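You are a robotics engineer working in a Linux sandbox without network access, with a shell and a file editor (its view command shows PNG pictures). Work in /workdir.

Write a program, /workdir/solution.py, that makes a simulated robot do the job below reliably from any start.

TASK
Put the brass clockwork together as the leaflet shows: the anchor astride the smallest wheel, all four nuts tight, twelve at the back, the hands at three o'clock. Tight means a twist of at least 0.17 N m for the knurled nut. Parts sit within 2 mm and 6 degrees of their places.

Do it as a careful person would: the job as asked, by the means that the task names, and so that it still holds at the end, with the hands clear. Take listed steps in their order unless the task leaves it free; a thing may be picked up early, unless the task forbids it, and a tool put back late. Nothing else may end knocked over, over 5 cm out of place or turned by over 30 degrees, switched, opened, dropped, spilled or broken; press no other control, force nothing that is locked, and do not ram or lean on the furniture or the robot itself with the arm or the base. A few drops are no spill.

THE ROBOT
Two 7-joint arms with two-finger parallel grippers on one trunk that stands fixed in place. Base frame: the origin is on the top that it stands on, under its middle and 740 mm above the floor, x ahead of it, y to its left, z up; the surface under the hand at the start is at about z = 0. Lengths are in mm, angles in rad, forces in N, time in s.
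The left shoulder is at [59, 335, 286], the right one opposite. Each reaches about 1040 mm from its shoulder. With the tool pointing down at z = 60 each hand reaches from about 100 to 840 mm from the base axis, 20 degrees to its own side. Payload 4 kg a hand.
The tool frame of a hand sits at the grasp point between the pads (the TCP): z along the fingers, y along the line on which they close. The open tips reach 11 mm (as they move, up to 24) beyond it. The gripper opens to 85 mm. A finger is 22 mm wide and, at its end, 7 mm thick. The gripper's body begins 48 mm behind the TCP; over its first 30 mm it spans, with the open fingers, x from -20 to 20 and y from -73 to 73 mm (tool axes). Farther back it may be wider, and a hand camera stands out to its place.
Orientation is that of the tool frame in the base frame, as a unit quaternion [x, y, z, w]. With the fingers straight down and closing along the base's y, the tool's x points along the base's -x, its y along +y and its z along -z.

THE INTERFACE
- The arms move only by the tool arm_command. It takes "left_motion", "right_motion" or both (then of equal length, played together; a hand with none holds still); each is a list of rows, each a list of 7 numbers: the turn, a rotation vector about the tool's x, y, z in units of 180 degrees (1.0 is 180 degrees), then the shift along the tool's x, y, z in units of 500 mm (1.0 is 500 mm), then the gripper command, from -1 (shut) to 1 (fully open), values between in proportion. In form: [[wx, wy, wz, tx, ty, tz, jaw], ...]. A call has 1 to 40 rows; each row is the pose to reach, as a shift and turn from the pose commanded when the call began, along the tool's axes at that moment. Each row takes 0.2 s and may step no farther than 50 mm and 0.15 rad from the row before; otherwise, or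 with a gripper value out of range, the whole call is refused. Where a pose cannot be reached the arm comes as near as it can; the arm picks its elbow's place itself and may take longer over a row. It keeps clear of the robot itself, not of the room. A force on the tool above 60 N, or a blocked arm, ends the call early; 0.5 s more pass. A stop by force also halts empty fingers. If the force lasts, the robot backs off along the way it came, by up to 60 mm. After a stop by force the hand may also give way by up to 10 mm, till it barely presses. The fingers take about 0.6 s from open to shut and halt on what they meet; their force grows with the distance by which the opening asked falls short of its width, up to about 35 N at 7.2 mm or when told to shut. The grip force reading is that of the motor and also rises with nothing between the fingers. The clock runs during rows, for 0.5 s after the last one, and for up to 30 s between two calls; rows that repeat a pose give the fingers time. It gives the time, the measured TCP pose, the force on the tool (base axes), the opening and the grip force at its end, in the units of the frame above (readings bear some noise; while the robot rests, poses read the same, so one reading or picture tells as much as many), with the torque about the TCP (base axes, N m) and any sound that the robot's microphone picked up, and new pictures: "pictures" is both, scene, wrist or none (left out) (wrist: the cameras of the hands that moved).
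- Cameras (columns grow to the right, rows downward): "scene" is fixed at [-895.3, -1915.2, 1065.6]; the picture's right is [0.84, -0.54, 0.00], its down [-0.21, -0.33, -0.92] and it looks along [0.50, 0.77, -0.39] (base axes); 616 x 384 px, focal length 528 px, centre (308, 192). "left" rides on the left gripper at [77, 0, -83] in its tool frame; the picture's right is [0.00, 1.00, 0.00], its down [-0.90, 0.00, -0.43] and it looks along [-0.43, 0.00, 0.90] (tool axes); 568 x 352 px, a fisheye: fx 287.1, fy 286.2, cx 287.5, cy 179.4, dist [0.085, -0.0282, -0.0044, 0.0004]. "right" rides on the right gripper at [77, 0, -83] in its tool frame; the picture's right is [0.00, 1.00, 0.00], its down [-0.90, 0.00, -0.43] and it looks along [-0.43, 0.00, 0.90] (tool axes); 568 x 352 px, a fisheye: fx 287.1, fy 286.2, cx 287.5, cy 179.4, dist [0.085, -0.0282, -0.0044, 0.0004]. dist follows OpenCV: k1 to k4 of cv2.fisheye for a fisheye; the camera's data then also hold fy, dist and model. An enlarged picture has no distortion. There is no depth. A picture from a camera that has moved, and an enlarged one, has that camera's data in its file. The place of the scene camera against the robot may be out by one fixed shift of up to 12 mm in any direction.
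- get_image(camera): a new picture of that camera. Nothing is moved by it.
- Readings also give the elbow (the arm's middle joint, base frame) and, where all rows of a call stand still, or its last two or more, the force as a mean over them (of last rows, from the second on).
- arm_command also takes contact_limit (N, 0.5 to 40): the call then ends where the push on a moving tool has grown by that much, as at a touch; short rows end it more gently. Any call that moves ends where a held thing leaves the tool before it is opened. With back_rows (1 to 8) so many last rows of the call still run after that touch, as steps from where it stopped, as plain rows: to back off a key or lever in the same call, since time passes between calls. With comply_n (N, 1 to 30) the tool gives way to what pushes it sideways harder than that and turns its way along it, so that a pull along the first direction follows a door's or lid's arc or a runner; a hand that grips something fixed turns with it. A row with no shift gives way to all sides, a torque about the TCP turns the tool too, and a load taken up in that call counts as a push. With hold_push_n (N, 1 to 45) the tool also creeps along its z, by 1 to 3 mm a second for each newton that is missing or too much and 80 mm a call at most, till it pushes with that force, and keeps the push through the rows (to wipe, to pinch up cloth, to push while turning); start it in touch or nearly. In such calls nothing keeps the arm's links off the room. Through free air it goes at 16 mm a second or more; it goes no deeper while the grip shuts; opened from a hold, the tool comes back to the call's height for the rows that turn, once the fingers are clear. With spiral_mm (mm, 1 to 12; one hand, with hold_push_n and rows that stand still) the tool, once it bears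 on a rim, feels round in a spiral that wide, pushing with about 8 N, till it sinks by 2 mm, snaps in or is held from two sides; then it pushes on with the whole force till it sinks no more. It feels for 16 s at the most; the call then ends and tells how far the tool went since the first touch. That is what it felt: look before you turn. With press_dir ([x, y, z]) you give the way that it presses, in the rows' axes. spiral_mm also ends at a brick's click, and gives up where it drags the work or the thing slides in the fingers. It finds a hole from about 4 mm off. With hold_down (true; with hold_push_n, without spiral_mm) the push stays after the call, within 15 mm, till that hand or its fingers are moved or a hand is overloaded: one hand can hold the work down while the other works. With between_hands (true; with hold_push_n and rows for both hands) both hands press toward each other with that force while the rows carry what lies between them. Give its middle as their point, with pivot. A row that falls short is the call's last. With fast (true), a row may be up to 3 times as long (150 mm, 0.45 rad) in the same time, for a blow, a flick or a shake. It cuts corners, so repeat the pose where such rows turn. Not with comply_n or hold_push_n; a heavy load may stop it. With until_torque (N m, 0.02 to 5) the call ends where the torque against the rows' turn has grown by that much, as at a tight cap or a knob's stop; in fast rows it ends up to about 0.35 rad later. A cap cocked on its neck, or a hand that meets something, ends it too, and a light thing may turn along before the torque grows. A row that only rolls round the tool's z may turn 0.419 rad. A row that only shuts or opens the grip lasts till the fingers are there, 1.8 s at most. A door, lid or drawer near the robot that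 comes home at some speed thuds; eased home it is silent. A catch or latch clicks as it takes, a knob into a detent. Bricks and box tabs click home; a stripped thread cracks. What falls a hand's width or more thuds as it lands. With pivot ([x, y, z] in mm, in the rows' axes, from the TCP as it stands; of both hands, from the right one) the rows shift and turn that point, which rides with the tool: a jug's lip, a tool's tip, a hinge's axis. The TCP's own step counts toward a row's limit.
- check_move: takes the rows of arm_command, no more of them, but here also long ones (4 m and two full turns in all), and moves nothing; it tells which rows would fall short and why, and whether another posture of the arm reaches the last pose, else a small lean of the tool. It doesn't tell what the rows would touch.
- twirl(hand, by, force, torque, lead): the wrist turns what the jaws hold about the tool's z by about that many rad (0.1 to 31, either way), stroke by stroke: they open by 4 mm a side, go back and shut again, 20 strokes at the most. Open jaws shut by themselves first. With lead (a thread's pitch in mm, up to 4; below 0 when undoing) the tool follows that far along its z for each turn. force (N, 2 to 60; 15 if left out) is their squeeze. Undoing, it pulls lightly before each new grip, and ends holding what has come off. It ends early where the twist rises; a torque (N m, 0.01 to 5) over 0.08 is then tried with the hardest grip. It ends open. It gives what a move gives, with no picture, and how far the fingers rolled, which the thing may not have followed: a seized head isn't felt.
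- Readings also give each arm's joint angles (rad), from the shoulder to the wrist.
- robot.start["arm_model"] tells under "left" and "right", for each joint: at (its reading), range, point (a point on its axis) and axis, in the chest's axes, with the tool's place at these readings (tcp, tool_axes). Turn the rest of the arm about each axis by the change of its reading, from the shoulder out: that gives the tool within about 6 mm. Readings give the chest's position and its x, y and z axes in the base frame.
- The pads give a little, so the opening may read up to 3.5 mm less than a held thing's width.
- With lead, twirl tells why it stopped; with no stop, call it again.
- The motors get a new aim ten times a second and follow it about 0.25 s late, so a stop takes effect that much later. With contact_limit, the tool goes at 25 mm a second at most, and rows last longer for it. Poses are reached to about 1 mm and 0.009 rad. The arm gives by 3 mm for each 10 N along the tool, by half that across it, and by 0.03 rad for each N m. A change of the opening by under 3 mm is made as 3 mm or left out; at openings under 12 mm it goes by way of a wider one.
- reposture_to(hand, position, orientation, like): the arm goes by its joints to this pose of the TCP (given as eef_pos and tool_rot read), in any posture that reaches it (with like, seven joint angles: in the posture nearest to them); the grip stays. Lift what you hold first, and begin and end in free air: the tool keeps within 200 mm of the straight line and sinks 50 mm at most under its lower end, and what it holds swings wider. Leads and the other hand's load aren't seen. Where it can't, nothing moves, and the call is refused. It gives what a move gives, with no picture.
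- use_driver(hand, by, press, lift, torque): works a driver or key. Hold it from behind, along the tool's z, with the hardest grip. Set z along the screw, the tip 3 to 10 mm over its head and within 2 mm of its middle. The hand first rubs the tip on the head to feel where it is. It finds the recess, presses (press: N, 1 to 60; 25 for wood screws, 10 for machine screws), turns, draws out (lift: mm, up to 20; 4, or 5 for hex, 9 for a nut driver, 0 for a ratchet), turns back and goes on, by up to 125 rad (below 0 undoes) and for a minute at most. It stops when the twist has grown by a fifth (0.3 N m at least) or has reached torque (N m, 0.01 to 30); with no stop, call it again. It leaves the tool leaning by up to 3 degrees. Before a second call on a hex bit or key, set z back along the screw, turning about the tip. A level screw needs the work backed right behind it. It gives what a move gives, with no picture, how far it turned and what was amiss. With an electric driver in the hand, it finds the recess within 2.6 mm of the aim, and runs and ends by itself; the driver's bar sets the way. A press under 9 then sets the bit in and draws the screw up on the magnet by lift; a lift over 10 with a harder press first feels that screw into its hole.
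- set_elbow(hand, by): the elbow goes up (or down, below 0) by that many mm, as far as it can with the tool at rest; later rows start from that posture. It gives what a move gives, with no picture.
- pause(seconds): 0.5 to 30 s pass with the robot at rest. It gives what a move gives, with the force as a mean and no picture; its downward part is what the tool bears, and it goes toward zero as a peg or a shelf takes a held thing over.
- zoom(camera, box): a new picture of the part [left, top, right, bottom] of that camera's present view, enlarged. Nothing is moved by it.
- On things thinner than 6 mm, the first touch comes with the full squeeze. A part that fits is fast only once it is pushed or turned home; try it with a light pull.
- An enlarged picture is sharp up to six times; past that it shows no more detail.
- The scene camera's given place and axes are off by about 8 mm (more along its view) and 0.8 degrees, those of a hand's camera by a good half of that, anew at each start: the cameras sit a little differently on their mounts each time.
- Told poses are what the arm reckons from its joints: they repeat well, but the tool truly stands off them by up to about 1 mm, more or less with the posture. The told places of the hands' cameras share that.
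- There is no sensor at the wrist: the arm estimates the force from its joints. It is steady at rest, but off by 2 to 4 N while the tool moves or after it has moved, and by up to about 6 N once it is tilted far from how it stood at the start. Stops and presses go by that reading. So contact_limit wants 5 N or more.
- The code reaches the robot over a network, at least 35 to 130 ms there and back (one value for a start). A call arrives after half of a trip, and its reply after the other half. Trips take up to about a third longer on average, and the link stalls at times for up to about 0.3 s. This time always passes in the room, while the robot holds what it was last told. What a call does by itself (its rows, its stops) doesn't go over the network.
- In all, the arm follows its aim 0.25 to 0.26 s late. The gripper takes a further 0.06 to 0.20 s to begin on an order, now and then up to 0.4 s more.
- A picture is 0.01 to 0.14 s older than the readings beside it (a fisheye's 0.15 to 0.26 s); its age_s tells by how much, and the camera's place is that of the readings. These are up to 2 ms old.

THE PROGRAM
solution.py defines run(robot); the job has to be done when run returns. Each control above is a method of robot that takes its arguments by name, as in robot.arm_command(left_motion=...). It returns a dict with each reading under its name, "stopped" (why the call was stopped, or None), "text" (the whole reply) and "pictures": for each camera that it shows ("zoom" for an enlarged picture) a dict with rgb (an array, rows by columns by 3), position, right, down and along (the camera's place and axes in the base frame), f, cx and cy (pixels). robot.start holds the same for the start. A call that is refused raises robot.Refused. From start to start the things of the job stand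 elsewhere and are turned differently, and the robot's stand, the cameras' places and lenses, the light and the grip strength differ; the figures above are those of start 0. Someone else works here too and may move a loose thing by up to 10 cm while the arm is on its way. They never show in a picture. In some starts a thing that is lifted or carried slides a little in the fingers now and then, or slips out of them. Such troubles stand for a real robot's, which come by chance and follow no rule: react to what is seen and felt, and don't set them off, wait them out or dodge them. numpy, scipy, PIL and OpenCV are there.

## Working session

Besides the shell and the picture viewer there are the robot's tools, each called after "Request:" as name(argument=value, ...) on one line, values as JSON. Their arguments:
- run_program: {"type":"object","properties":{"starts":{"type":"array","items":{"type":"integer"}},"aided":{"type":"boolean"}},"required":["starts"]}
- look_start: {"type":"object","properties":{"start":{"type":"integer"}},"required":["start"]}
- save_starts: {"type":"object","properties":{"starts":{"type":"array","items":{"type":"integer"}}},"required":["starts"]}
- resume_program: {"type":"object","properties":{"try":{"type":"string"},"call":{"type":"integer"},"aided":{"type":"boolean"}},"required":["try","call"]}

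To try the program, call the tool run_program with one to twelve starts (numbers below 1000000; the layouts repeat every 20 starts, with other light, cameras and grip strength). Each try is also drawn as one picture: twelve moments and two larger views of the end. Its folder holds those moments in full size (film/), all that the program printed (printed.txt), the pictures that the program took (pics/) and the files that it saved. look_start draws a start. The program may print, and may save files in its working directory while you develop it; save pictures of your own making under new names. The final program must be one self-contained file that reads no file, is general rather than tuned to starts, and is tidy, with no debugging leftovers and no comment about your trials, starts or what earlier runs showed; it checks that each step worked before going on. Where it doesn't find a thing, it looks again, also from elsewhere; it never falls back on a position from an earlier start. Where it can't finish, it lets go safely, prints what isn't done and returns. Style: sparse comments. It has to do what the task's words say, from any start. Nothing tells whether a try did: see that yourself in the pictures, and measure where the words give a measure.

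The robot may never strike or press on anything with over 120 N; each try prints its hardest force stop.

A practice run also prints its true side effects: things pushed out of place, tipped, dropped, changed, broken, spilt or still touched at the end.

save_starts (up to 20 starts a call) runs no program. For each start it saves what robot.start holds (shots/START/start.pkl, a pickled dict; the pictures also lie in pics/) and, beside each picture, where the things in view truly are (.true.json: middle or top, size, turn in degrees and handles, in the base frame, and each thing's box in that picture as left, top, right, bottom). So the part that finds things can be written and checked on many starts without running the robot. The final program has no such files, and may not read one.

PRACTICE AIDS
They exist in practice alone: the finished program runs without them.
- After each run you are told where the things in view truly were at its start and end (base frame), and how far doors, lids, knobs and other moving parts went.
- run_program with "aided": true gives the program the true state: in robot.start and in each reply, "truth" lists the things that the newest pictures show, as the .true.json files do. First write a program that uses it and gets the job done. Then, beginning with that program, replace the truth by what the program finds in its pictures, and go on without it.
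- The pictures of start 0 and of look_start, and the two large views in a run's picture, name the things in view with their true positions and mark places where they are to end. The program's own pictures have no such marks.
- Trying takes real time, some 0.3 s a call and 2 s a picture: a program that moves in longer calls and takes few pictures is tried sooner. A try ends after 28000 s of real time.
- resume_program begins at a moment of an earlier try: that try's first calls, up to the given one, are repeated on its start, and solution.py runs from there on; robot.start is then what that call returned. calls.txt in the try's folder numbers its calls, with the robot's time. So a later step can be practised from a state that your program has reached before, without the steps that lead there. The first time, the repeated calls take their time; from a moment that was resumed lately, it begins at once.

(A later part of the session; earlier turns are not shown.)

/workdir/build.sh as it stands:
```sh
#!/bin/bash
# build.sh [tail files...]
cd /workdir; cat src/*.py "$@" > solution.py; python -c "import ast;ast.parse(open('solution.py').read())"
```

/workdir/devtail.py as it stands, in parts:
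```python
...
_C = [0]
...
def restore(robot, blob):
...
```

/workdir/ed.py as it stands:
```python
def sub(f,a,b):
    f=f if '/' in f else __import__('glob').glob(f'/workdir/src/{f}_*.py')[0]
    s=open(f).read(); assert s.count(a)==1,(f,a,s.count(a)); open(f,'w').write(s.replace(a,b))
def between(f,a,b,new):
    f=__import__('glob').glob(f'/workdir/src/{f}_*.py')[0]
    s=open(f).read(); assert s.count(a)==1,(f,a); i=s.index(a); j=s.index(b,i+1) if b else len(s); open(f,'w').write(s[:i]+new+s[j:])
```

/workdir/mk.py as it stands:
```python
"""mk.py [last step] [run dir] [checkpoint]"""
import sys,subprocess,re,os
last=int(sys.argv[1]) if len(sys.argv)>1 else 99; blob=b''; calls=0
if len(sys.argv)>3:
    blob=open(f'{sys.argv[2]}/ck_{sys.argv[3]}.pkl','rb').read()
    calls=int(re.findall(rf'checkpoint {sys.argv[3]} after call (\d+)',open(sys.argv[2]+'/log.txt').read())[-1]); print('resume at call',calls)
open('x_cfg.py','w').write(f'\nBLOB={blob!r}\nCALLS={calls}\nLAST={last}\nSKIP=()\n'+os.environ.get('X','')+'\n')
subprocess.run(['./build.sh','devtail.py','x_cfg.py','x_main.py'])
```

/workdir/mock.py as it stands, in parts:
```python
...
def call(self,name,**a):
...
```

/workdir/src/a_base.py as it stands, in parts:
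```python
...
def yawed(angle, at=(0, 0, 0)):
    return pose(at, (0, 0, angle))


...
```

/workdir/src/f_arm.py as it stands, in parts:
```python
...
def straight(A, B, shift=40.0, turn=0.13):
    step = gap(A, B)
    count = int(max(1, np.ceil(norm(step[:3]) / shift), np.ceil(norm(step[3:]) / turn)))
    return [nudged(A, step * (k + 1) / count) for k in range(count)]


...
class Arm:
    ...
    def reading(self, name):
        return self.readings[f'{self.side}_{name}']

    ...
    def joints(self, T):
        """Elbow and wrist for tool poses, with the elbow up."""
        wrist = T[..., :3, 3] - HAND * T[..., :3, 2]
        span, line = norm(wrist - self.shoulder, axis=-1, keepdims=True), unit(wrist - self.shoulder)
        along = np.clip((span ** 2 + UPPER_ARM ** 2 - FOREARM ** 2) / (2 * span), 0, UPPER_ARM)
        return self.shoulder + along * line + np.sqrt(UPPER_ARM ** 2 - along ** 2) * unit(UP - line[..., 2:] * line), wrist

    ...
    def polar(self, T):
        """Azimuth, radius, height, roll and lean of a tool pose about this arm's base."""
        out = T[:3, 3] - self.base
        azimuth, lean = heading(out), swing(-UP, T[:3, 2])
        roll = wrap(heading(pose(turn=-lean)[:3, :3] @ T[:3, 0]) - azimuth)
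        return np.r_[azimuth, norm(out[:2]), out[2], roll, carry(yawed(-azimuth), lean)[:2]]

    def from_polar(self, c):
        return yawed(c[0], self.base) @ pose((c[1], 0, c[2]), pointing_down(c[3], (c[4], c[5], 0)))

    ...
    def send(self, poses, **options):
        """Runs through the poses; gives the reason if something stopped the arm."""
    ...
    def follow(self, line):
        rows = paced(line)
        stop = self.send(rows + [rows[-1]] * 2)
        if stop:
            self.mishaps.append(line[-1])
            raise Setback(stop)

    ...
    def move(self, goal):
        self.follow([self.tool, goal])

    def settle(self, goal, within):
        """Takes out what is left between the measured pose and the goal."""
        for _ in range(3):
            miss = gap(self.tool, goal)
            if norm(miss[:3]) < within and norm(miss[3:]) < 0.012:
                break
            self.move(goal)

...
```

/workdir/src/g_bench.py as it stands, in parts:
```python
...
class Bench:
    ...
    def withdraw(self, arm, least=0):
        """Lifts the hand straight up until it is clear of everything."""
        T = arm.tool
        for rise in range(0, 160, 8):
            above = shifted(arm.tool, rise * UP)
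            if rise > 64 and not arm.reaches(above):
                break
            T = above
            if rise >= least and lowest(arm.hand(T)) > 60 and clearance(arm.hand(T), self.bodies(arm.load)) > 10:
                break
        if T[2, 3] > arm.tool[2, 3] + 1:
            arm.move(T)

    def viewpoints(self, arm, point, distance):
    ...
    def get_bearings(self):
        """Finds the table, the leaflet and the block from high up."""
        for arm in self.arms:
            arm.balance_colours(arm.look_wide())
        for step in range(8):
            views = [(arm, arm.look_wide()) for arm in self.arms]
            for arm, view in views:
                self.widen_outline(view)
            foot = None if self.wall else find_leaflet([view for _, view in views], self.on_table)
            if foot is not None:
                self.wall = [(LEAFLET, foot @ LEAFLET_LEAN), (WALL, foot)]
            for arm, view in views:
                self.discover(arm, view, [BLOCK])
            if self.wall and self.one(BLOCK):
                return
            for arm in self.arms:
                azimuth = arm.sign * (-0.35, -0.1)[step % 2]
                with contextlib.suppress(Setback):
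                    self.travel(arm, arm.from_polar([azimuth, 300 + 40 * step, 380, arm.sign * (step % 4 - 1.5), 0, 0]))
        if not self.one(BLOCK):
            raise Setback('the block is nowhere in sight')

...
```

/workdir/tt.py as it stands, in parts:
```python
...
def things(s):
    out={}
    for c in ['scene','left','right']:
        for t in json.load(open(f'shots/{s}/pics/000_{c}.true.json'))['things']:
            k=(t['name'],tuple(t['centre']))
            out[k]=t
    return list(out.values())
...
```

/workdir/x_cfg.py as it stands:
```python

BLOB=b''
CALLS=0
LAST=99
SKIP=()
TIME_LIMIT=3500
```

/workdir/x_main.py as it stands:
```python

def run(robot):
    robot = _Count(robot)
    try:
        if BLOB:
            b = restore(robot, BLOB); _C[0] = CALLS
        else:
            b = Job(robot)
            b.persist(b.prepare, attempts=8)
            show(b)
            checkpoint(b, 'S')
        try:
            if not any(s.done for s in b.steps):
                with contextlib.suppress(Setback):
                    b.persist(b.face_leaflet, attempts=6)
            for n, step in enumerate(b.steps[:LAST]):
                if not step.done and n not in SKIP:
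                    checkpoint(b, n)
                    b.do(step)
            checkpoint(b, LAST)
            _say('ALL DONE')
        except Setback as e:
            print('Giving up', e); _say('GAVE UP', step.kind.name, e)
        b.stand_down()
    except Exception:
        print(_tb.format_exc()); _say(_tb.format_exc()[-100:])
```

```bash
cd /workdir && python - <<'E'
from ed import *
sub('f','''    def settle(self, goal, within):''','''    def wind(self, goal):
        """Moves to a goal nearby, rolling by way of the middle of the wrist's range."""
        a, b = self.polar(self.tool), self.polar(goal)
        self.follow([self.from_polar(c) for c in np.linspace(a, b, 5)])

    def unwind(self):
        """Takes the wrist off its stop and a sunken elbow up, with the tool in its place."""
        roll = self.reading('joint angles')[6]
        if abs(roll) > 2.95:
            self.send(straight(self.tool, self.tool @ yawed(-0.6 * self.sign * np.sign(roll))))
        sunk = self.joints(self.tool)[0][2] - self.reading('elbow')[2]
        if sunk > 120:
            self.call('set_elbow', hand=self.side, by=float(sunk))

    def settle(self, goal, within):''')
sub('i','''            arm.move(T)
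            reply = arm.call('twirl', hand=arm.side, by=float(min(16, left + 6))''','''            arm.wind(T)
            reply = arm.call('twirl', hand=arm.side, by=float(min(15.6, left + 6))''')
sub('i','''        for arm in self.arms:
            thing = arm.load
            if thing and arm.empty:
                arm.load = None
                self.things.remove(thing)
                self.withdraw(arm)''','''        for arm in self.arms:
            thing = arm.load
            if not thing:
                arm.unwind()
            if thing and arm.empty:
                arm.load = None
                self.things.remove(thing)
                self.withdraw(arm)''')
E
grep -n -E "Setback|checkpoint|!!" runs/035_start143/log.txt | tail -42 | cut -c1-150 | head -14; tail -42 runs/035_start143/calls.txt | head -30 | tr '\n' ';'
```

```text
321: 947.0  1666    !! left the arm fell short | from [ -0.68 419.82 116.7   -1.87   0.01   0.01] to [ -0.68 418.56 114.49   1.57   0.     0.  ] got [
322: 947.0  1666 Setback: the arm fell short
326:1037.1  1827    !! left the arm fell short | from [ -0.68 419.5  113.9   -1.87   0.01   0.01] to [ -0.68 418.58 111.94   1.57   0.     0.  ] got [
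327:1037.1  1827 Setback: the arm fell short
331:1092.5  1924 == checkpoint 12 after call 409
353:1214.0  2129    !! left the arm fell short | from [ -0.94 327.4  115.9   -1.87   0.     0.01] to [ -0.94 326.48 114.59   1.57   0.     0.  ] got [
354:1214.0  2129 Setback: the arm fell short
358:1303.4  2276    !! left the arm fell short | from [ -0.94 326.98 114.    -1.86  -0.    -0.01] to [ -0.94 326.23 112.05   1.57   0.     0.  ] got [
359:1303.4  2276 Setback: the arm fell short
363:1356.9  2365 == checkpoint 13 after call 458
396:1494.0  2548    !! right the arm fell short | from [  0.94 328.16 115.3   -1.87   0.     0.02] to [  0.94 326.46 114.41   1.57   0.     0.  ] got 
397:1494.0  2548 Setback: the arm fell short
398:1494.9  2549    !! right the arm fell short | from [  0.94 327.11 114.3    2.08   0.01  -0.  ] to [  0.94 327.11 130.3    2.08   0.01  -0.  ] got 
399:1494.9  2549 Setback: the arm fell short
476 1393.6 s arm_command;477 1393.8 s zoom;478 1394.4 s zoom;479 1396.4 s arm_command;480 1396.5 s zoom;481 1398.2 s arm_command;482 1400.2 s arm_command;483 1401.9 s arm_command;484 1403.5 s arm_command;485 1406.9 s reposture_to;486 1409.5 s reposture_to;487 1409.7 s zoom;488 1409.9 s zoom;489 1410.2 s zoom;490 1411.9 s arm_command;491 1413.3 s arm_command;492 1415.4 s arm_command;493 1417.1 s arm_command;494 1418.5 s arm_command;495 1418.7 s zoom;496 1424.6 s reposture_to;497 1424.8 s zoom;498 1426.5 s arm_command;499 1489.6 s twirl;500 1494.0 s arm_command;501 1494.9 s arm_command;502 1495.7 s arm_command;503 1496.5 s arm_command;504 1497.4 s arm_command;505 1498.2 s arm_command;
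```

```bash
cd /workdir && python - <<'E'
from ed import *
sub('./x_main.py',"b = restore(robot, BLOB); _C[0] = CALLS\n","b = restore(robot, BLOB); _C[0] = CALLS\n            globals().get('PRE', lambda b: 0)(b)\n")
E
X='
TIME_LIMIT=3500
CALLS=500
def PRE(b):
    s=b.steps[13]; nut=[t for t in b.all_of(NUT) if not t.seated][0]
    nut.T=shifted(b.seats(s)[0],3.9*UP); nut.seated=True; s.part=nut; s.screwed=16.0
    for a in b.arms: a.width=a.opening; print(a.side,a.reading("joint angles"),a.reading("elbow"),a.polar(a.tool))
    b.recover(s,1)
    for a in b.arms: print(a.side,a.reading("joint angles"),a.reading("elbow"),a.polar(a.tool))
' python mk.py 14 runs/035_start143 13
```

```text
resume at call 458
```

Request:
resume_program(try="035_start143", call=500)

```text
start 143: the program ran to its end; ended at 1630 s after 17 calls; force stops 0; side effects: none; picture: runs/036_start143/film.png
truly, at the start (base frame, mm): movement block middle [320.0, 0.0, 46.0], turned -90.0 degrees; great wheel middle [347.0, 183.0, 33.0], turned -85.0 degrees; centre wheel middle [512.0, 250.0, 25.0], turned 129.0 degrees; third wheel middle [159.0, 66.0, 25.0], turned 35.0 degrees; escape wheel middle [247.0, 242.0, 33.0], turned -85.0 degrees; anchor middle [187.0, 417.0, 25.0], turned 113.0 degrees; pillar middle [221.0, -157.0, 26.0], turned -142.0 degrees; pillar middle [166.0, -50.0, 26.0], turned 8.0 degrees; pillar middle [459.0, -80.0, 26.0], turned 168.0 degrees; pillar middle [285.0, -284.0, 26.0], turned 44.0 degrees; front plate middle [477.0, -214.0, 27.0], turned -98.0 degrees; clock face middle [503.0, 11.0, 7.0], turned -88.0 degrees; hour hand middle [442.0, 155.0, 5.0], turned 102.0 degrees; minute hand middle [490.0, 222.0, 5.0], turned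 -77.0 degrees; knurled nut middle [349.0, -129.0, 6.0], turned 99.0 degrees; knurled nut middle [287.0, -160.0, 6.0], turned 139.0 degrees
truly, at the end (base frame, mm): movement block middle [319.0, 0.0, 46.0], turned -90.0 degrees; great wheel middle [285.0, 28.0, 53.0], turned -105.0 degrees; centre wheel middle [320.0, 0.0, 53.0], turned 75.0 degrees; third wheel middle [339.0, -33.0, 53.0], turned 30.0 degrees; escape wheel middle [363.0, -10.0, 53.0], turned -120.0 degrees; anchor middle [368.0, 19.0, 53.0], turned -100.0 degrees; pillar middle [254.0, 67.0, 54.0], turned -112.0 degrees; pillar middle [387.0, 66.0, 54.0], turned -7.0 degrees; pillar middle [386.0, -66.0, 54.0], turned 123.0 degrees; pillar middle [253.0, -66.0, 54.0], turned 52.0 degrees; front plate middle [319.0, 0.0, 97.0], turned -90.0 degrees; clock face middle [503.0, 11.0, 7.0], turned -88.0 degrees; hour hand middle [442.0, 155.0, 5.0], turned 102.0 degrees; minute hand middle [490.0, 222.0, 5.0], turned -77.0 degrees; knurled nut middle [385.0, -66.0, 88.0], turned 58.0 degrees; knurled nut middle [386.0, 66.0, 88.0], turned 148.0 degrees
ALL DONE
```

```bash
cd /workdir && cut -c1-260 runs/036_start143/log.txt
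```

```text
1494.0  2179 left [-0.515, 0.009, 0.094, 1.808, -0.002, 1.323, 0.01] [61.0, 336.9, 707.0] [  0.6  309.86 320.2   -0.    -0.     0.  ]
1494.0  2179 right [1.883, 0.883, 1.566, 2.204, -0.993, 1.187, -3.06] [-29.9, -13.0, 548.0] [  0.94 327.21 114.6    2.08   0.01  -0.  ]
1497.1  2182 left [-0.515, 0.009, 0.094, 1.808, -0.002, 1.323, 0.01] [61.0, 336.9, 707.0] [  0.6 309.8 320.3  -0.   -0.    0. ]
1497.1  2182 right [1.892, 0.74, 1.489, 2.189, -0.876, 1.084, -2.585] [-20.0, -53.1, 591.7] [  0.94 326.52 130.     2.68   0.01  -0.  ]
1497.1  2182 == checkpoint 13 after call 502
1516.3  2199    [v001 tighten right]
1516.3  2199 nut: share 0.77 presence 0.99 tilt 0.000 moved [ 0.02 -0.25  0.03  0.54 -0.29  0.  ]
1578.8  2390 twirl 15.603 None [ 1.09  0.52 -2.27  0.01 -0.   -3.04] [1.189, 0.363, 0.318, 2.183, -0.183, 0.618, -1.272] ['fingers rolled: 15.603', 'strokes: 6']
1617.2  2511 twirl 6.37 the twist at the wrist rose to the torque asked for [ 0.79  0.12 -0.18  0.   -0.    2.53] [1.365, 0.387, 0.56, 2.194, -0.349, 0.642, -1.799] ['fingers rolled: 6.37', 'strokes: 4', 'stopped: the twist at the wrist rose to the torque aske
1618.6  2513 == checkpoint 14 after call 513
```

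```bash
cd /workdir && X="TIME_LIMIT=3500" python mk.py && cat x_cfg.py
```

```text
BLOB=b''
CALLS=0
LAST=99
SKIP=()
TIME_LIMIT=3500
```

Request:
run_program(starts=[161,163,164,165,176,148,149,150,151,152,154,155])

```text
start 161: the program ran to its end; ended at 1584 s after 512 calls; force stops 0; side effects: none; picture: runs/037_start161/film.png
truly, at the start (base frame, mm): movement block middle [279.0, -25.0, 46.0], turned -92.0 degrees; great wheel middle [290.0, 154.0, 33.0], turned -86.0 degrees; centre wheel middle [311.0, 379.0, 25.0], turned -10.0 degrees; third wheel middle [196.0, 136.0, 33.0], turned -86.0 degrees; escape wheel middle [265.0, 253.0, 33.0], turned 111.0 degrees; anchor middle [197.0, 284.0, 33.0], turned 4.0 degrees; pillar middle [138.0, -422.0, 26.0], turned 5.0 degrees; pillar middle [228.0, -181.0, 26.0], turned -154.0 degrees; pillar middle [119.0, 17.0, 26.0], turned -97.0 degrees; pillar middle [464.0, -179.0, 26.0], turned 79.0 degrees; front plate middle [274.0, -372.0, 24.0], turned 85.0 degrees; clock face middle [455.0, -40.0, 7.0], turned -90.0 degrees; hour hand middle [434.0, 152.0, 5.0], turned -50.0 degrees; minute hand middle [416.0, 274.0, 5.0], turned 9.0 degrees; knurled nut middle [265.0, -234.0, 6.0], turned -177.0 degrees; knurled nut middle [58.0, -129.0, 6.0], turned 109.0 degrees
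truly, at the end (base frame, mm): movement block middle [279.0, -25.0, 46.0], turned -92.0 degrees; great wheel middle [245.0, 4.0, 53.0], turned -121.0 degrees; centre wheel middle [279.0, -25.0, 53.0], turned -47.0 degrees; third wheel middle [298.0, -59.0, 53.0], turned -107.0 degrees; escape wheel middle [321.0, -36.0, 53.0], turned 103.0 degrees; anchor middle [327.0, -7.0, 53.0], turned -102.0 degrees; pillar middle [211.0, -90.0, 54.0], turned 109.0 degrees; pillar middle [343.0, -93.0, 54.0], turned -139.0 degrees; pillar middle [346.0, 39.0, 54.0], turned -83.0 degrees; pillar middle [214.0, 42.0, 54.0], turned 124.0 degrees; front plate middle [279.0, -25.0, 97.0], turned 88.0 degrees; clock face middle [278.0, -24.0, 88.0], turned -92.0 degrees; hour hand middle [279.0, -39.0, 100.0], turned 179.0 degrees; minute hand middle [302.0, -25.0, 109.0], turned -92.0 degrees; knurled nut middle [343.0, -93.0, 88.0], turned 176.0 degrees; knurled nut middle [347.0, 39.0, 88.0], turned 70.0 degrees
ALL DONE

start 163: the program ran to its end; ended at 2019 s after 721 calls; force stops 0; side effects: none; picture: runs/037_start163/film.png
truly, at the start (base frame, mm): movement block middle [320.0, 0.0, 46.0], turned -90.0 degrees; great wheel middle [348.0, 183.0, 33.0], turned -85.0 degrees; centre wheel middle [512.0, 250.0, 25.0], turned 129.0 degrees; third wheel middle [159.0, 65.0, 25.0], turned 35.0 degrees; escape wheel middle [247.0, 242.0, 33.0], turned -85.0 degrees; anchor middle [187.0, 417.0, 25.0], turned 113.0 degrees; pillar middle [221.0, -157.0, 26.0], turned -142.0 degrees; pillar middle [166.0, -50.0, 26.0], turned 8.0 degrees; pillar middle [459.0, -80.0, 26.0], turned 168.0 degrees; pillar middle [285.0, -284.0, 26.0], turned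 44.0 degrees; front plate middle [477.0, -214.0, 27.0], turned -98.0 degrees; clock face middle [503.0, 11.0, 7.0], turned -88.0 degrees; hour hand middle [442.0, 154.0, 5.0], turned 102.0 degrees; minute hand middle [490.0, 221.0, 5.0], turned -77.0 degrees; knurled nut middle [348.0, -129.0, 6.0], turned 99.0 degrees; knurled nut middle [287.0, -160.0, 6.0], turned 139.0 degrees
truly, at the end (base frame, mm): movement block middle [319.0, -1.0, 46.0], turned -90.0 degrees; great wheel middle [285.0, 28.0, 53.0], turned -105.0 degrees; centre wheel middle [319.0, -1.0, 53.0], turned 75.0 degrees; third wheel middle [339.0, -33.0, 53.0], turned 30.0 degrees; escape wheel middle [363.0, -10.0, 53.0], turned -120.0 degrees; anchor middle [367.0, 18.0, 53.0], turned -105.0 degrees; pillar middle [253.0, 66.0, 54.0], turned -112.0 degrees; pillar middle [385.0, -66.0, 54.0], turned -67.0 degrees; pillar middle [385.0, 65.0, 54.0], turned -177.0 degrees; pillar middle [254.0, -67.0, 54.0], turned 53.0 degrees; front plate middle [320.0, -1.0, 97.0], turned -90.0 degrees; clock face middle [321.0, -1.0, 88.0], turned -90.0 degrees; hour hand middle [321.0, -16.0, 100.0], turned -180.0 degrees; minute hand middle [344.0, -1.0, 109.0], turned -90.0 degrees; knurled nut middle [385.0, -67.0, 88.0], turned 58.0 degrees; knurled nut middle [385.0, 65.0, 88.0], turned 145.0 degrees
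ALL DONE

start 164: the program ran to its end; ended at 1560 s after 523 calls; force stops 0; side effects: none; picture: runs/037_start164/film.png
truly, at the start (base frame, mm): movement block middle [320.0, 0.0, 46.0], turned -90.0 degrees; great wheel middle [439.0, 178.0, 25.0], turned 11.0 degrees; centre wheel middle [472.0, 324.0, 25.0], turned 29.0 degrees; third wheel middle [338.0, 153.0, 33.0], turned -52.0 degrees; escape wheel middle [260.0, 265.0, 33.0], turned -90.0 degrees; anchor middle [328.0, 395.0, 25.0], turned 138.0 degrees; pillar middle [173.0, -68.0, 26.0], turned 173.0 degrees; pillar middle [134.0, -15.0, 26.0], turned -85.0 degrees; pillar middle [541.0, -164.0, 26.0], turned -14.0 degrees; pillar middle [274.0, -311.0, 26.0], turned -7.0 degrees; front plate middle [446.0, -309.0, 26.0], turned -102.0 degrees; clock face middle [497.0, 8.0, 7.0], turned -85.0 degrees; hour hand middle [523.0, 181.0, 5.0], turned -160.0 degrees; minute hand middle [573.0, 291.0, 5.0], turned -81.0 degrees; knurled nut middle [215.0, -199.0, 6.0], turned 51.0 degrees; knurled nut middle [306.0, -140.0, 6.0], turned -109.0 degrees
truly, at the end (base frame, mm): movement block middle [320.0, 0.0, 46.0], turned -90.0 degrees; great wheel middle [285.0, 29.0, 53.0], turned 15.0 degrees; centre wheel middle [319.0, 0.0, 53.0], turned 15.0 degrees; third wheel middle [339.0, -33.0, 53.0], turned -105.0 degrees; escape wheel middle [363.0, -9.0, 53.0], turned -136.0 degrees; anchor middle [369.0, 19.0, 53.0], turned -100.0 degrees; pillar middle [386.0, -66.0, 53.0], turned 129.0 degrees; pillar middle [386.0, 66.0, 53.0], turned -106.0 degrees; pillar middle [253.0, 66.0, 54.0], turned 0.0 degrees; pillar middle [254.0, -65.0, 54.0], turned 22.0 degrees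; front plate middle [321.0, 0.0, 97.0], turned -90.0 degrees; clock face middle [321.0, 0.0, 88.0], turned -90.0 degrees; hour hand middle [321.0, -15.0, 100.0], turned 180.0 degrees; minute hand middle [344.0, 0.0, 109.0], turned -90.0 degrees; knurled nut middle [386.0, 66.0, 88.0], turned 31.0 degrees; knurled nut middle [386.0, -66.0, 88.0], turned -139.0 degrees
ALL DONE

start 165: the program ran to its end; ended at 1571 s after 519 calls; force stops 0; side effects: none; picture: runs/037_start165/film.png
truly, at the start (base frame, mm): movement block middle [306.0, 14.0, 46.0], turned -90.0 degrees; great wheel middle [413.0, 206.0, 33.0], turned -166.0 degrees; centre wheel middle [347.0, 380.0, 33.0], turned 130.0 degrees; third wheel middle [131.0, 112.0, 25.0], turned 98.0 degrees; escape wheel middle [105.0, 218.0, 25.0], turned -138.0 degrees; anchor middle [250.0, 368.0, 33.0], turned -129.0 degrees; pillar middle [127.0, 40.0, 26.0], turned -48.0 degrees; pillar middle [499.0, -94.0, 26.0], turned 118.0 degrees; pillar middle [399.0, -114.0, 26.0], turned 114.0 degrees; pillar middle [231.0, -217.0, 26.0], turned 12.0 degrees; front plate middle [435.0, -238.0, 27.0], turned -93.0 degrees; clock face middle [498.0, 0.0, 7.0], turned -92.0 degrees; hour hand middle [507.0, 113.0, 5.0], turned 91.0 degrees; minute hand middle [533.0, 223.0, 5.0], turned 177.0 degrees; knurled nut middle [135.0, -76.0, 6.0], turned 61.0 degrees; knurled nut middle [160.0, -177.0, 6.0], turned 38.0 degrees
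truly, at the end (base frame, mm): movement block middle [306.0, 14.0, 46.0], turned -89.0 degrees; great wheel middle [271.0, 42.0, 53.0], turned -164.0 degrees; centre wheel middle [306.0, 14.0, 53.0], turned 76.0 degrees; third wheel middle [326.0, -19.0, 53.0], turned 76.0 degrees; escape wheel middle [349.0, 5.0, 53.0], turned -74.0 degrees; anchor middle [355.0, 34.0, 53.0], turned -99.0 degrees; pillar middle [371.0, 81.0, 54.0], turned -106.0 degrees; pillar middle [239.0, 79.0, 54.0], turned 115.0 degrees; pillar middle [372.0, -51.0, 53.0], turned 40.0 degrees; pillar middle [241.0, -53.0, 54.0], turned 12.0 degrees; front plate middle [306.0, 13.0, 97.0], turned -89.0 degrees; clock face middle [306.0, 13.0, 88.0], turned -89.0 degrees; hour hand middle [306.0, -2.0, 100.0], turned -179.0 degrees; minute hand middle [329.0, 13.0, 109.0], turned -89.0 degrees; knurled nut middle [373.0, -51.0, 88.0], turned 61.0 degrees; knurled nut middle [371.0, 81.0, 88.0], turned 54.0 degrees
ALL DONE

start 176: the program ran to its end; ended at 1660 s after 545 calls; force stops 0; side effects: none; picture: runs/037_start176/film.png
truly, at the start (base frame, mm): movement block middle [235.0, -300.0, 46.0], turned 172.0 degrees; great wheel middle [345.0, -67.0, 33.0], turned -86.0 degrees; centre wheel middle [326.0, 110.0, 25.0], turned -175.0 degrees; third wheel middle [248.0, -53.0, 33.0], turned -174.0 degrees; escape wheel middle [103.0, -108.0, 25.0], turned 0.0 degrees; anchor middle [209.0, 69.0, 33.0], turned -55.0 degrees; pillar middle [89.0, -504.0, 26.0], turned -148.0 degrees; pillar middle [240.0, -529.0, 26.0], turned -161.0 degrees; pillar middle [324.0, -658.0, 26.0], turned -62.0 degrees; pillar middle [60.0, -614.0, 26.0], turned -11.0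 degrees; front plate middle [460.0, -556.0, 26.0], turned 100.0 degrees; clock face middle [463.0, -277.0, 7.0], turned -104.0 degrees; hour hand middle [486.0, -139.0, 5.0], turned -13.0 degrees; minute hand middle [469.0, -81.0, 5.0], turned -85.0 degrees; knurled nut middle [401.0, -423.0, 6.0], turned -56.0 degrees; knurled nut middle [278.0, -458.0, 6.0], turned -102.0 degrees
truly, at the end (base frame, mm): movement block middle [294.0, -277.0, 46.0], turned -89.0 degrees; great wheel middle [259.0, -251.0, 53.0], turned -104.0 degrees; centre wheel middle [294.0, -277.0, 53.0], turned 121.0 degrees; third wheel middle [315.0, -310.0, 53.0], turned -164.0 degrees; escape wheel middle [338.0, -286.0, 53.0], turned -16.0 degrees; anchor middle [342.0, -257.0, 53.0], turned -99.0 degrees; pillar middle [358.0, -210.0, 54.0], turned -37.0 degrees; pillar middle [361.0, -342.0, 54.0], turned -126.0 degrees; pillar middle [227.0, -212.0, 54.0], turned -65.0 degrees; pillar middle [230.0, -344.0, 54.0], turned 64.0 degrees; front plate middle [294.0, -277.0, 97.0], turned 91.0 degrees; clock face middle [294.0, -276.0, 88.0], turned -89.0 degrees; hour hand middle [295.0, -292.0, 100.0], turned -179.0 degrees; minute hand middle [318.0, -277.0, 109.0], turned -89.0 degrees; knurled nut middle [361.0, -342.0, 88.0], turned -22.0 degrees; knurled nut middle [359.0, -210.0, 88.0], turned -37.0 degrees
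ALL DONE

start 148: the program ran to its end; ended at 1661 s after 565 calls; force stops 0; side effects: none; picture: runs/037_start148/film.png
truly, at the start (base frame, mm): movement block middle [264.0, 16.0, 46.0], turned 94.0 degrees; great wheel middle [442.0, 213.0, 25.0], turned 178.0 degrees; centre wheel middle [431.0, 364.0, 25.0], turned 113.0 degrees; third wheel middle [210.0, 181.0, 20.0], turned 149.0 degrees; escape wheel middle [260.0, 265.0, 33.0], turned -90.0 degrees; anchor middle [162.0, 347.0, 25.0], turned -17.0 degrees; pillar middle [461.0, -72.0, 26.0], turned 151.0 degrees; pillar middle [371.0, -123.0, 26.0], turned 63.0 degrees; pillar middle [51.0, -246.0, 26.0], turned 91.0 degrees; pillar middle [422.0, -119.0, 26.0], turned -77.0 degrees; front plate middle [383.0, -259.0, 26.0], turned -10.0 degrees; clock face middle [461.0, 19.0, 7.0], turned -91.0 degrees; hour hand middle [472.0, 131.0, 5.0], turned 3.0 degrees; minute hand middle [513.0, 228.0, 5.0], turned 58.0 degrees; knurled nut middle [200.0, -175.0, 6.0], turned 101.0 degrees; knurled nut middle [255.0, -158.0, 6.0], turned -95.0 degrees
truly, at the end (base frame, mm): movement block middle [264.0, 17.0, 46.0], turned -90.0 degrees; great wheel middle [229.0, 45.0, 53.0], turned 120.0 degrees; centre wheel middle [264.0, 16.0, 53.0], turned 75.0 degrees; third wheel middle [284.0, -17.0, 53.0], turned 149.0 degrees; escape wheel middle [307.0, 7.0, 53.0], turned -120.0 degrees; anchor middle [312.0, 36.0, 53.0], turned -101.0 degrees; pillar middle [198.0, 82.0, 54.0], turned 156.0 degrees; pillar middle [330.0, -49.0, 54.0], turned 31.0 degrees; pillar middle [198.0, -49.0, 53.0], turned 111.0 degrees; pillar middle [331.0, 82.0, 54.0], turned -67.0 degrees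; front plate middle [264.0, 17.0, 97.0], turned -1.0 degrees; clock face middle [264.0, 17.0, 88.0], turned -94.0 degrees; hour hand middle [264.0, 2.0, 100.0], turned 178.0 degrees; minute hand middle [288.0, 17.0, 109.0], turned -91.0 degrees; knurled nut middle [330.0, 83.0, 88.0], turned 120.0 degrees; knurled nut middle [330.0, -49.0, 88.0], turned -96.0 degrees
ALL DONE

start 149: the program ran to its end; ended at 1988 s after 731 calls; force stops 0; side effects: none; picture: runs/037_start149/film.png
truly, at the start (base frame, mm): movement block middle [561.0, 17.0, 46.0], turned -179.0 degrees; great wheel middle [733.0, -52.0, 33.0], turned 52.0 degrees; centre wheel middle [908.0, -47.0, 33.0], turned 10.0 degrees; third wheel middle [682.0, 213.0, 25.0], turned 54.0 degrees; escape wheel middle [842.0, 147.0, 25.0], turned 135.0 degrees; anchor middle [905.0, 24.0, 33.0], turned 63.0 degrees; pillar middle [292.0, 243.0, 26.0], turned -112.0 degrees; pillar middle [194.0, 53.0, 26.0], turned -95.0 degrees; pillar middle [530.0, 150.0, 26.0], turned 49.0 degrees; pillar middle [245.0, 230.0, 26.0], turned -1.0 degrees; front plate middle [203.0, -108.0, 26.0], turned -16.0 degrees; clock face middle [547.0, -159.0, 7.0], turned 179.0 degrees; hour hand middle [669.0, -123.0, 5.0], turned -151.0 degrees; minute hand middle [780.0, -171.0, 5.0], turned -55.0 degrees; knurled nut middle [362.0, 117.0, 6.0], turned 49.0 degrees; knurled nut middle [406.0, 216.0, 6.0], turned -87.0 degrees
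truly, at the end (base frame, mm): movement block middle [561.0, 18.0, 46.0], turned -179.0 degrees; great wheel middle [588.0, 53.0, 53.0], turned 46.0 degrees; third wheel middle [529.0, -3.0, 53.0], turned 46.0 degrees; escape wheel middle [552.0, -26.0, 53.0], turned 91.0 degrees; anchor middle [581.0, -30.0, 53.0], turned 171.0 degrees; pillar middle [628.0, -47.0, 54.0], turned -155.0 degrees; pillar middle [625.0, 85.0, 54.0], turned -50.0 degrees; pillar middle [495.0, -50.0, 54.0], turned 7.0 degrees; pillar middle [494.0, 83.0, 54.0], turned -28.0 degrees; front plate middle [561.0, 18.0, 97.0], turned 1.0 degrees; clock face middle [561.0, 19.0, 88.0], turned -179.0 degrees; hour hand middle [546.0, 18.0, 100.0], turned 90.0 degrees; minute hand middle [561.0, -5.0, 109.0], turned -179.0 degrees; knurled nut middle [628.0, -47.0, 88.0], turned 4.0 degrees; knurled nut middle [626.0, 85.0, 88.0], turned -92.0 degrees; knurled nut middle [496.0, -50.0, 88.0], turned 132.0 degrees
ALL DONE

start 150: the program ran to its end; ended at 1621 s after 525 calls; force stops 0; side effects: none; picture: runs/037_start150/film.png
truly, at the start (base frame, mm): movement block middle [299.0, 12.0, 46.0], turned -82.0 degrees; great wheel middle [470.0, 187.0, 25.0], turned 61.0 degrees; centre wheel middle [426.0, 422.0, 25.0], turned -2.0 degrees; third wheel middle [307.0, 190.0, 33.0], turned 93.0 degrees; escape wheel middle [387.0, 299.0, 33.0], turned 158.0 degrees; anchor middle [241.0, 423.0, 25.0], turned -97.0 degrees; pillar middle [105.0, -184.0, 26.0], turned 24.0 degrees; pillar middle [257.0, -320.0, 26.0], turned -108.0 degrees; pillar middle [177.0, -324.0, 26.0], turned -35.0 degrees; pillar middle [184.0, -234.0, 26.0], turned 69.0 degrees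; front plate middle [456.0, -246.0, 27.0], turned 178.0 degrees; clock face middle [500.0, 42.0, 7.0], turned 100.0 degrees; hour hand middle [456.0, 214.0, 5.0], turned -74.0 degrees; minute hand middle [469.0, 294.0, 5.0], turned 51.0 degrees; knurled nut middle [171.0, -124.0, 6.0], turned -8.0 degrees; knurled nut middle [263.0, -129.0, 6.0], turned -130.0 degrees
truly, at the end (base frame, mm): movement block middle [299.0, 12.0, 46.0], turned -82.0 degrees; great wheel middle [261.0, 35.0, 53.0], turned 8.0 degrees; centre wheel middle [299.0, 12.0, 53.0], turned -52.0 degrees; third wheel middle [323.0, -18.0, 53.0], turned 38.0 degrees; escape wheel middle [344.0, 9.0, 53.0], turned 82.0 degrees; anchor middle [345.0, 38.0, 53.0], turned -92.0 degrees; pillar middle [355.0, 87.0, 54.0], turned 32.0 degrees; pillar middle [225.0, 68.0, 54.0], turned 16.0 degrees; pillar middle [243.0, -62.0, 54.0], turned -74.0 degrees; pillar middle [373.0, -44.0, 54.0], turned 16.0 degrees; front plate middle [299.0, 12.0, 97.0], turned -172.0 degrees; clock face middle [299.0, 12.0, 88.0], turned -82.0 degrees; hour hand middle [301.0, -2.0, 100.0], turned -172.0 degrees; minute hand middle [322.0, 15.0, 109.0], turned -82.0 degrees; knurled nut middle [355.0, 86.0, 88.0], turned 4.0 degrees; knurled nut middle [373.0, -44.0, 88.0], turned -153.0 degrees
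ALL DONE

start 151: the program ran to its end; ended at 1743 s after 596 calls; force stops 0; side effects: none; picture: runs/037_start151/film.png
truly, at the start (base frame, mm): movement block middle [261.0, -4.0, 46.0], turned 175.0 degrees; great wheel middle [367.0, 180.0, 33.0], turned 55.0 degrees; centre wheel middle [361.0, 416.0, 25.0], turned 166.0 degrees; third wheel middle [271.0, 162.0, 33.0], turned -97.0 degrees; escape wheel middle [222.0, 245.0, 33.0], turned -83.0 degrees; anchor middle [136.0, 408.0, 25.0], turned -59.0 degrees; pillar middle [455.0, -117.0, 26.0], turned -92.0 degrees; pillar middle [157.0, -292.0, 26.0], turned 7.0 degrees; pillar middle [56.0, -115.0, 26.0], turned -149.0 degrees; pillar middle [213.0, -332.0, 26.0], turned -147.0 degrees; front plate middle [426.0, -282.0, 27.0], turned 111.0 degrees; clock face middle [471.0, -18.0, 7.0], turned -82.0 degrees; hour hand middle [500.0, 151.0, 5.0], turned -93.0 degrees; minute hand middle [533.0, 206.0, 5.0], turned 96.0 degrees; knurled nut middle [257.0, -142.0, 6.0], turned 140.0 degrees; knurled nut middle [194.0, -147.0, 6.0], turned -95.0 degrees
truly, at the end (base frame, mm): movement block middle [262.0, -4.0, 46.0], turned -91.0 degrees; great wheel middle [227.0, 25.0, 53.0], turned -1.0 degrees; centre wheel middle [261.0, -3.0, 53.0], turned 59.0 degrees; third wheel middle [281.0, -37.0, 53.0], turned -31.0 degrees; escape wheel middle [305.0, -13.0, 53.0], turned -121.0 degrees; anchor middle [311.0, 15.0, 53.0], turned -101.0 degrees; pillar middle [327.0, -70.0, 54.0], turned -136.0 degrees; pillar middle [196.0, 63.0, 54.0], turned -38.0 degrees; pillar middle [328.0, 62.0, 54.0], turned 164.0 degrees; pillar middle [194.0, -69.0, 53.0], turned -175.0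 degrees; front plate middle [263.0, -4.0, 97.0], turned 179.0 degrees; clock face middle [263.0, -4.0, 88.0], turned -91.0 degrees; hour hand middle [262.0, -18.0, 100.0], turned 179.0 degrees; minute hand middle [286.0, -4.0, 109.0], turned -91.0 degrees; knurled nut middle [327.0, -70.0, 88.0], turned 108.0 degrees; knurled nut middle [329.0, 62.0, 88.0], turned -79.0 degrees
ALL DONE

start 152: the program ran to its end; ended at 1764 s after 587 calls; force stops 0; side effects: none; picture: runs/037_start152/film.png
truly, at the start (base frame, mm): movement block middle [540.0, 179.0, 46.0], turned 117.0 degrees; great wheel middle [681.0, -71.0, 29.0], turned 76.0 degrees; centre wheel middle [881.0, -18.0, 33.0], turned -30.0 degrees; third wheel middle [728.0, 47.0, 33.0], turned 73.0 degrees; escape wheel middle [771.0, 247.0, 25.0], turned 153.0 degrees; anchor middle [921.0, 154.0, 25.0], turned -169.0 degrees; pillar middle [177.0, -20.0, 26.0], turned 77.0 degrees; pillar middle [268.0, 244.0, 26.0], turned -154.0 degrees; pillar middle [352.0, 234.0, 26.0], turned 105.0 degrees; pillar middle [217.0, 37.0, 26.0], turned 107.0 degrees; front plate middle [376.0, -66.0, 27.0], turned 170.0 degrees; clock face middle [557.0, -130.0, 7.0], turned 178.0 degrees; hour hand middle [657.0, -163.0, 5.0], turned -172.0 degrees; minute hand middle [814.0, -135.0, 5.0], turned -123.0 degrees; knurled nut middle [342.0, 73.0, 6.0], turned 14.0 degrees; knurled nut middle [349.0, 154.0, 6.0], turned -61.0 degrees
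truly, at the end (base frame, mm): movement block middle [541.0, 180.0, 46.0], turned 179.0 degrees; great wheel middle [570.0, 213.0, 53.0], turned 104.0 degrees; third wheel middle [508.0, 161.0, 53.0], turned 104.0 degrees; escape wheel middle [530.0, 137.0, 53.0], turned 104.0 degrees; anchor middle [559.0, 131.0, 53.0], turned 169.0 degrees; pillar middle [476.0, 248.0, 54.0], turned 140.0 degrees; pillar middle [605.0, 113.0, 54.0], turned -156.0 degrees; pillar middle [473.0, 115.0, 54.0], turned 143.0 degrees; pillar middle [609.0, 244.0, 54.0], turned -150.0 degrees; front plate middle [540.0, 180.0, 97.0], turned -91.0 degrees; clock face middle [540.0, 180.0, 88.0], turned 179.0 degrees; hour hand middle [526.0, 180.0, 100.0], turned 88.0 degrees; minute hand middle [540.0, 156.0, 109.0], turned 179.0 degrees; knurled nut middle [605.0, 112.0, 88.0], turned 19.0 degrees; knurled nut middle [473.0, 115.0, 88.0], turned -61.0 degrees; knurled nut middle [609.0, 244.0, 88.0], turned -91.0 degrees
ALL DONE

start 154: the program ran to its end; ended at 1754 s after 599 calls; force stops 0; side effects: none; picture: runs/037_start154/film.png
truly, at the start (base frame, mm): movement block middle [290.0, -1.0, 46.0], turned 173.0 degrees; great wheel middle [491.0, 231.0, 25.0], turned -63.0 degrees; centre wheel middle [323.0, 310.0, 33.0], turned -95.0 degrees; third wheel middle [294.0, 163.0, 33.0], turned 172.0 degrees; escape wheel middle [163.0, 311.0, 16.0], turned -64.0 degrees; anchor middle [330.0, 465.0, 25.0], turned 12.0 degrees; pillar middle [434.0, -103.0, 26.0], turned 88.0 degrees; pillar middle [117.0, -280.0, 26.0], turned 97.0 degrees; pillar middle [216.0, -257.0, 26.0], turned -104.0 degrees; pillar middle [137.0, -338.0, 26.0],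 turned -85.0 degrees; front plate middle [433.0, -268.0, 26.0], turned 96.0 degrees; clock face middle [499.0, 7.0, 7.0], turned -91.0 degrees; hour hand middle [439.0, 140.0, 5.0], turned 112.0 degrees; minute hand middle [466.0, 195.0, 5.0], turned -78.0 degrees; knurled nut middle [275.0, -154.0, 6.0], turned 124.0 degrees; knurled nut middle [301.0, -259.0, 6.0], turned -123.0 degrees
truly, at the end (base frame, mm): movement block middle [263.0, 13.0, 46.0], turned -91.0 degrees; great wheel middle [229.0, 41.0, 53.0], turned -121.0 degrees; centre wheel middle [263.0, 13.0, 53.0], turned -166.0 degrees; third wheel middle [282.0, -21.0, 53.0], turned -166.0 degrees; escape wheel middle [306.0, 3.0, 53.0], turned 164.0 degrees; anchor middle [311.0, 31.0, 53.0], turned -102.0 degrees; pillar middle [327.0, -55.0, 54.0], turned 67.0 degrees; pillar middle [198.0, 80.0, 54.0], turned 112.0 degrees; pillar middle [330.0, 77.0, 54.0], turned -97.0 degrees; pillar middle [195.0, -52.0, 54.0], turned -25.0 degrees; front plate middle [263.0, 13.0, 97.0], turned 89.0 degrees; clock face middle [263.0, 13.0, 88.0], turned -91.0 degrees; hour hand middle [262.0, -1.0, 100.0], turned 179.0 degrees; minute hand middle [286.0, 13.0, 109.0], turned -91.0 degrees; knurled nut middle [328.0, -54.0, 88.0], turned 113.0 degrees; knurled nut middle [198.0, 80.0, 88.0], turned -115.0 degrees
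ALL DONE

start 155: the program ran to its end; ended at 1863 s after 654 calls; force stops 0; side effects: none; picture: runs/037_start155/film.png
truly, at the start (base frame, mm): movement block middle [280.0, -76.0, 46.0], turned -90.0 degrees; great wheel middle [313.0, 101.0, 33.0], turned -88.0 degrees; centre wheel middle [255.0, 192.0, 33.0], turned 101.0 degrees; third wheel middle [194.0, 79.0, 33.0], turned 113.0 degrees; escape wheel middle [161.0, 179.0, 16.0], turned 28.0 degrees; anchor middle [175.0, 343.0, 25.0], turned 58.0 degrees; pillar middle [182.0, -313.0, 26.0], turned 180.0 degrees; pillar middle [92.0, -16.0, 26.0], turned -14.0 degrees; pillar middle [424.0, -105.0, 26.0], turned -148.0 degrees; pillar middle [135.0, -210.0, 26.0], turned 90.0 degrees; front plate middle [356.0, -321.0, 27.0], turned -32.0 degrees; clock face middle [461.0, 1.0, 7.0], turned -93.0 degrees; hour hand middle [437.0, 109.0, 5.0], turned -123.0 degrees; minute hand middle [488.0, 144.0, 5.0], turned 179.0 degrees; knurled nut middle [134.0, -105.0, 6.0], turned 77.0 degrees; knurled nut middle [6.0, -182.0, 6.0], turned -23.0 degrees
truly, at the end (base frame, mm): movement block middle [280.0, -76.0, 46.0], turned -90.0 degrees; great wheel middle [245.0, -49.0, 53.0], turned -119.0 degrees; centre wheel middle [281.0, -76.0, 53.0], turned 45.0 degrees; third wheel middle [301.0, -109.0, 53.0], turned 135.0 degrees; escape wheel middle [324.0, -85.0, 53.0], turned 121.0 degrees; anchor middle [328.0, -57.0, 53.0], turned -99.0 degrees; pillar middle [214.0, -142.0, 54.0], turned 120.0 degrees; pillar middle [346.0, -10.0, 54.0], turned -73.0 degrees; pillar middle [347.0, -142.0, 54.0], turned 170.0 degrees; pillar middle [214.0, -10.0, 54.0], turned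 22.0 degrees; front plate middle [280.0, -76.0, 97.0], turned 0.0 degrees; clock face middle [280.0, -75.0, 88.0], turned -90.0 degrees; hour hand middle [280.0, -91.0, 100.0], turned 180.0 degrees; minute hand middle [304.0, -76.0, 109.0], turned -90.0 degrees; knurled nut middle [347.0, -142.0, 88.0], turned 41.0 degrees; knurled nut middle [214.0, -11.0, 88.0], turned -21.0 degrees
ALL DONE
```

```bash
cd /workdir; cp -r src src_037; for d in runs/037_start*; do echo "## $d"; grep -E "Setback|!!|Viewpoint" $d/log.txt | cut -c1-150; done
```

```text
## runs/037_start148
 353.3   566 Setback: the anchor is not where it was
 377.2   595 Setback: the anchor left the fingers
 406.9   643    !! left reposture_to was refused: it found no way there; nothing moved [  0.77 221.9  130.2    0.16  -0.04   0.22] [529.9999999999998,
## runs/037_start149
 145.6   269 Viewpoint given up: no free way for the left arm
 662.7  1093 Setback: the front plate sits amiss
1332.7  2718 Setback: the nut left the fingers
1345.3  2739 Setback: the nut is not where it was
1366.8  2773 Setback: the nut is not where it was
1377.4  2788 Setback: no grip on the nut
1390.9  2804 Setback: the nut is not where it was
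1462.5  2887 Setback: the nut is not where it was
1488.0  2917 Setback: the nut is not where it was
1505.5  2938 Setback: the nut is not where it was
## runs/037_start150
## runs/037_start151
 296.1   482 Setback: the third wheel is not where it was
## runs/037_start152
 169.5   271 Viewpoint given up: no free way for the left arm
 280.4   423 Setback: the great wheel left the fingers
 355.9   524 Setback: the centre wheel left the fingers
 402.6   587    !! right reposture_to was refused: it found no way there; nothing moved [  0.82 845.19 153.1   -1.84   0.5   -0.58] [501.8821703126675
 480.6   725 Setback: the escape wheel left the fingers
## runs/037_start154
 181.0   280 Setback: the block left the fingers
 195.3   299 Setback: the block was not where it had been
 337.6   542 Setback: the third wheel is not where it was
## runs/037_start155
 280.7   465 Setback: the escape wheel is not where it was
 385.0   640 Setback: the anchor is not where it was
 423.6   710 Setback: the anchor cannot be handed over
 449.4   751 Setback: the anchor needs another grip
1763.5  3605 Setback: the dial does not go home
## runs/037_start161
## runs/037_start163
 309.8   454 Setback: the anchor is not where it was
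1317.7  2629 Setback: the nut left the fingers
1345.6  2666 Setback: the nut is not where it was
1370.7  2701 Setback: the nut is not where it was
1379.9  2715 Setback: the nut is not where it was
1514.0  2864 Setback: the nut is not where it was
1666.6  3039 Setback: the nut left the fingers
## runs/037_start164
 226.0   358 Setback: the third wheel left the fingers
 367.1   572 Setback: the pillar left the fingers
 811.9  1523 Setback: the nut is not where it was
## runs/037_start165
## runs/037_start176
 356.4   513 Setback: the centre wheel does not go home
1324.8  2625 Setback: the nut is not where it was
```

```bash
cd /workdir && grep -n -E "anchor|checkpoint (4|5|9|10) " runs/037_start163/log.txt | cut -c1-170 | head -40; grep -A1 -E "^.{13}anchor: share" runs/037_start163/log.txt | grep confirm; echo; awk '/checkpoint 14 /,/checkpoint 15 /' runs/037_start148/log.txt | grep -v '\[v' | cut -c1-170
```

```text
61: 156.8   206   anchor        [184.4 417.4  25. ] yaw 114 tilt 0 score 0.77
140: 296.6   431 == checkpoint 4 after call 150
141: 296.6   436 plan anchor: direct inf relay 3.0
144: 304.1   445 anchor: share 0.79 presence 0.87 tilt 0.000 moved [ 0.16  0.15  0.25  0.25 -0.36  1.72]
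147: 306.9   449 anchor: share 0.00 presence -1.00 tilt 0.000 moved [-0.    0.   -0.   -0.    0.    0.03]
149: 309.8   454 Setback: the anchor is not where it was
150: 309.8   458 plan anchor: direct inf relay 11.5
153: 317.6   469 anchor: share 0.78 presence 0.66 tilt 2.331 moved [  0.61   1.52   0.58 -12.38  -0.85  -2.86]
155: 320.2   472 anchor: share 0.74 presence 0.74 tilt 2.334 moved [ 0.63  0.55  0.15 -0.34 -3.68  3.67]
159: 348.0   510 anchor in hand: share 0.61 0.83 moved [-0.62 -0.87  1.94 11.79  5.9  -6.89]
161: 355.4   527 anchor in the other hand: share 0.83 moved [ 2.69  0.97 -1.79 -0.01  0.    0.  ]
164: 381.6   567 anchor in hand: share 0.60 0.76 moved [  0.31  -0.64  -0.55  -9.82 -10.88  -0.  ]
171: 395.8   597 anchor: share 0.89 presence 0.81 tilt 0.000 moved [-0.43  0.14  0.06 -0.    0.    3.55]
173: 395.8   597 == checkpoint 5 after call 197
249: 552.2   882 == checkpoint 9 after call 287
251: 562.9   895 anchor: share 0.86 presence 0.95 tilt 0.000 moved [ 1.84 -1.56  0.97  0.    0.   -4.01]
269: 601.0   957 == checkpoint 10 after call 316
 395.8   597 confirm [-0.43  0.14  0.06  0.   -0.   -0.  ]
 562.9   895 confirm [ 1.84 -1.56  0.97  0.   -0.   -0.01]

1528.6  3258 == checkpoint 14 after call 494
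1528.6  3259 plan dial: direct 2.2 relay inf
1535.4  3267 dial: share 0.83 presence 0.94 tilt 0.000 moved [ 0.29  0.45  0.26  0.11 -0.08 -4.78]
1535.4  3268 plan dial: direct 2.3 relay inf
1542.2  3275 dial: share 0.85 presence 0.94 tilt 0.000 moved [-0.28  0.02  0.21  0.   -0.   -0.29]
1542.2  3275 grip: left last True lean 0.00 tool 0.00
1547.9  3281 gripped 27.1 34.4 [-1.3, 0.6, -0.8] [ 0.04  0.42  0.28  0.   -0.   -0.01]
1559.8  3304 dial in hand: share 0.83 0.83 moved [ 0.   -0.05  0.   -0.02 -0.02  3.54]
1559.8  3306 block: share 0.80 moved [ 0.1   1.14 -0.26  0.    0.    2.06]
1559.8  3307 guide: share 0.83 moved [ 0.07 -0.17  0.04 -0.   -0.    0.02]
1568.2  3326 lowered True [ 0.28 -0.22  1.07 -0.    0.    0.  ] [-0.7, -0.9, 1.2]
1571.1  3333 dial: share 1.00 presence 0.95 tilt 0.000 moved [ 0.62 -0.67  0.84  0.   -0.    3.48]
1571.1  3333 confirm [ 0.62 -0.67  0.84 -0.    0.    0.  ]
1571.1  3333 == checkpoint 15 after call 518
```

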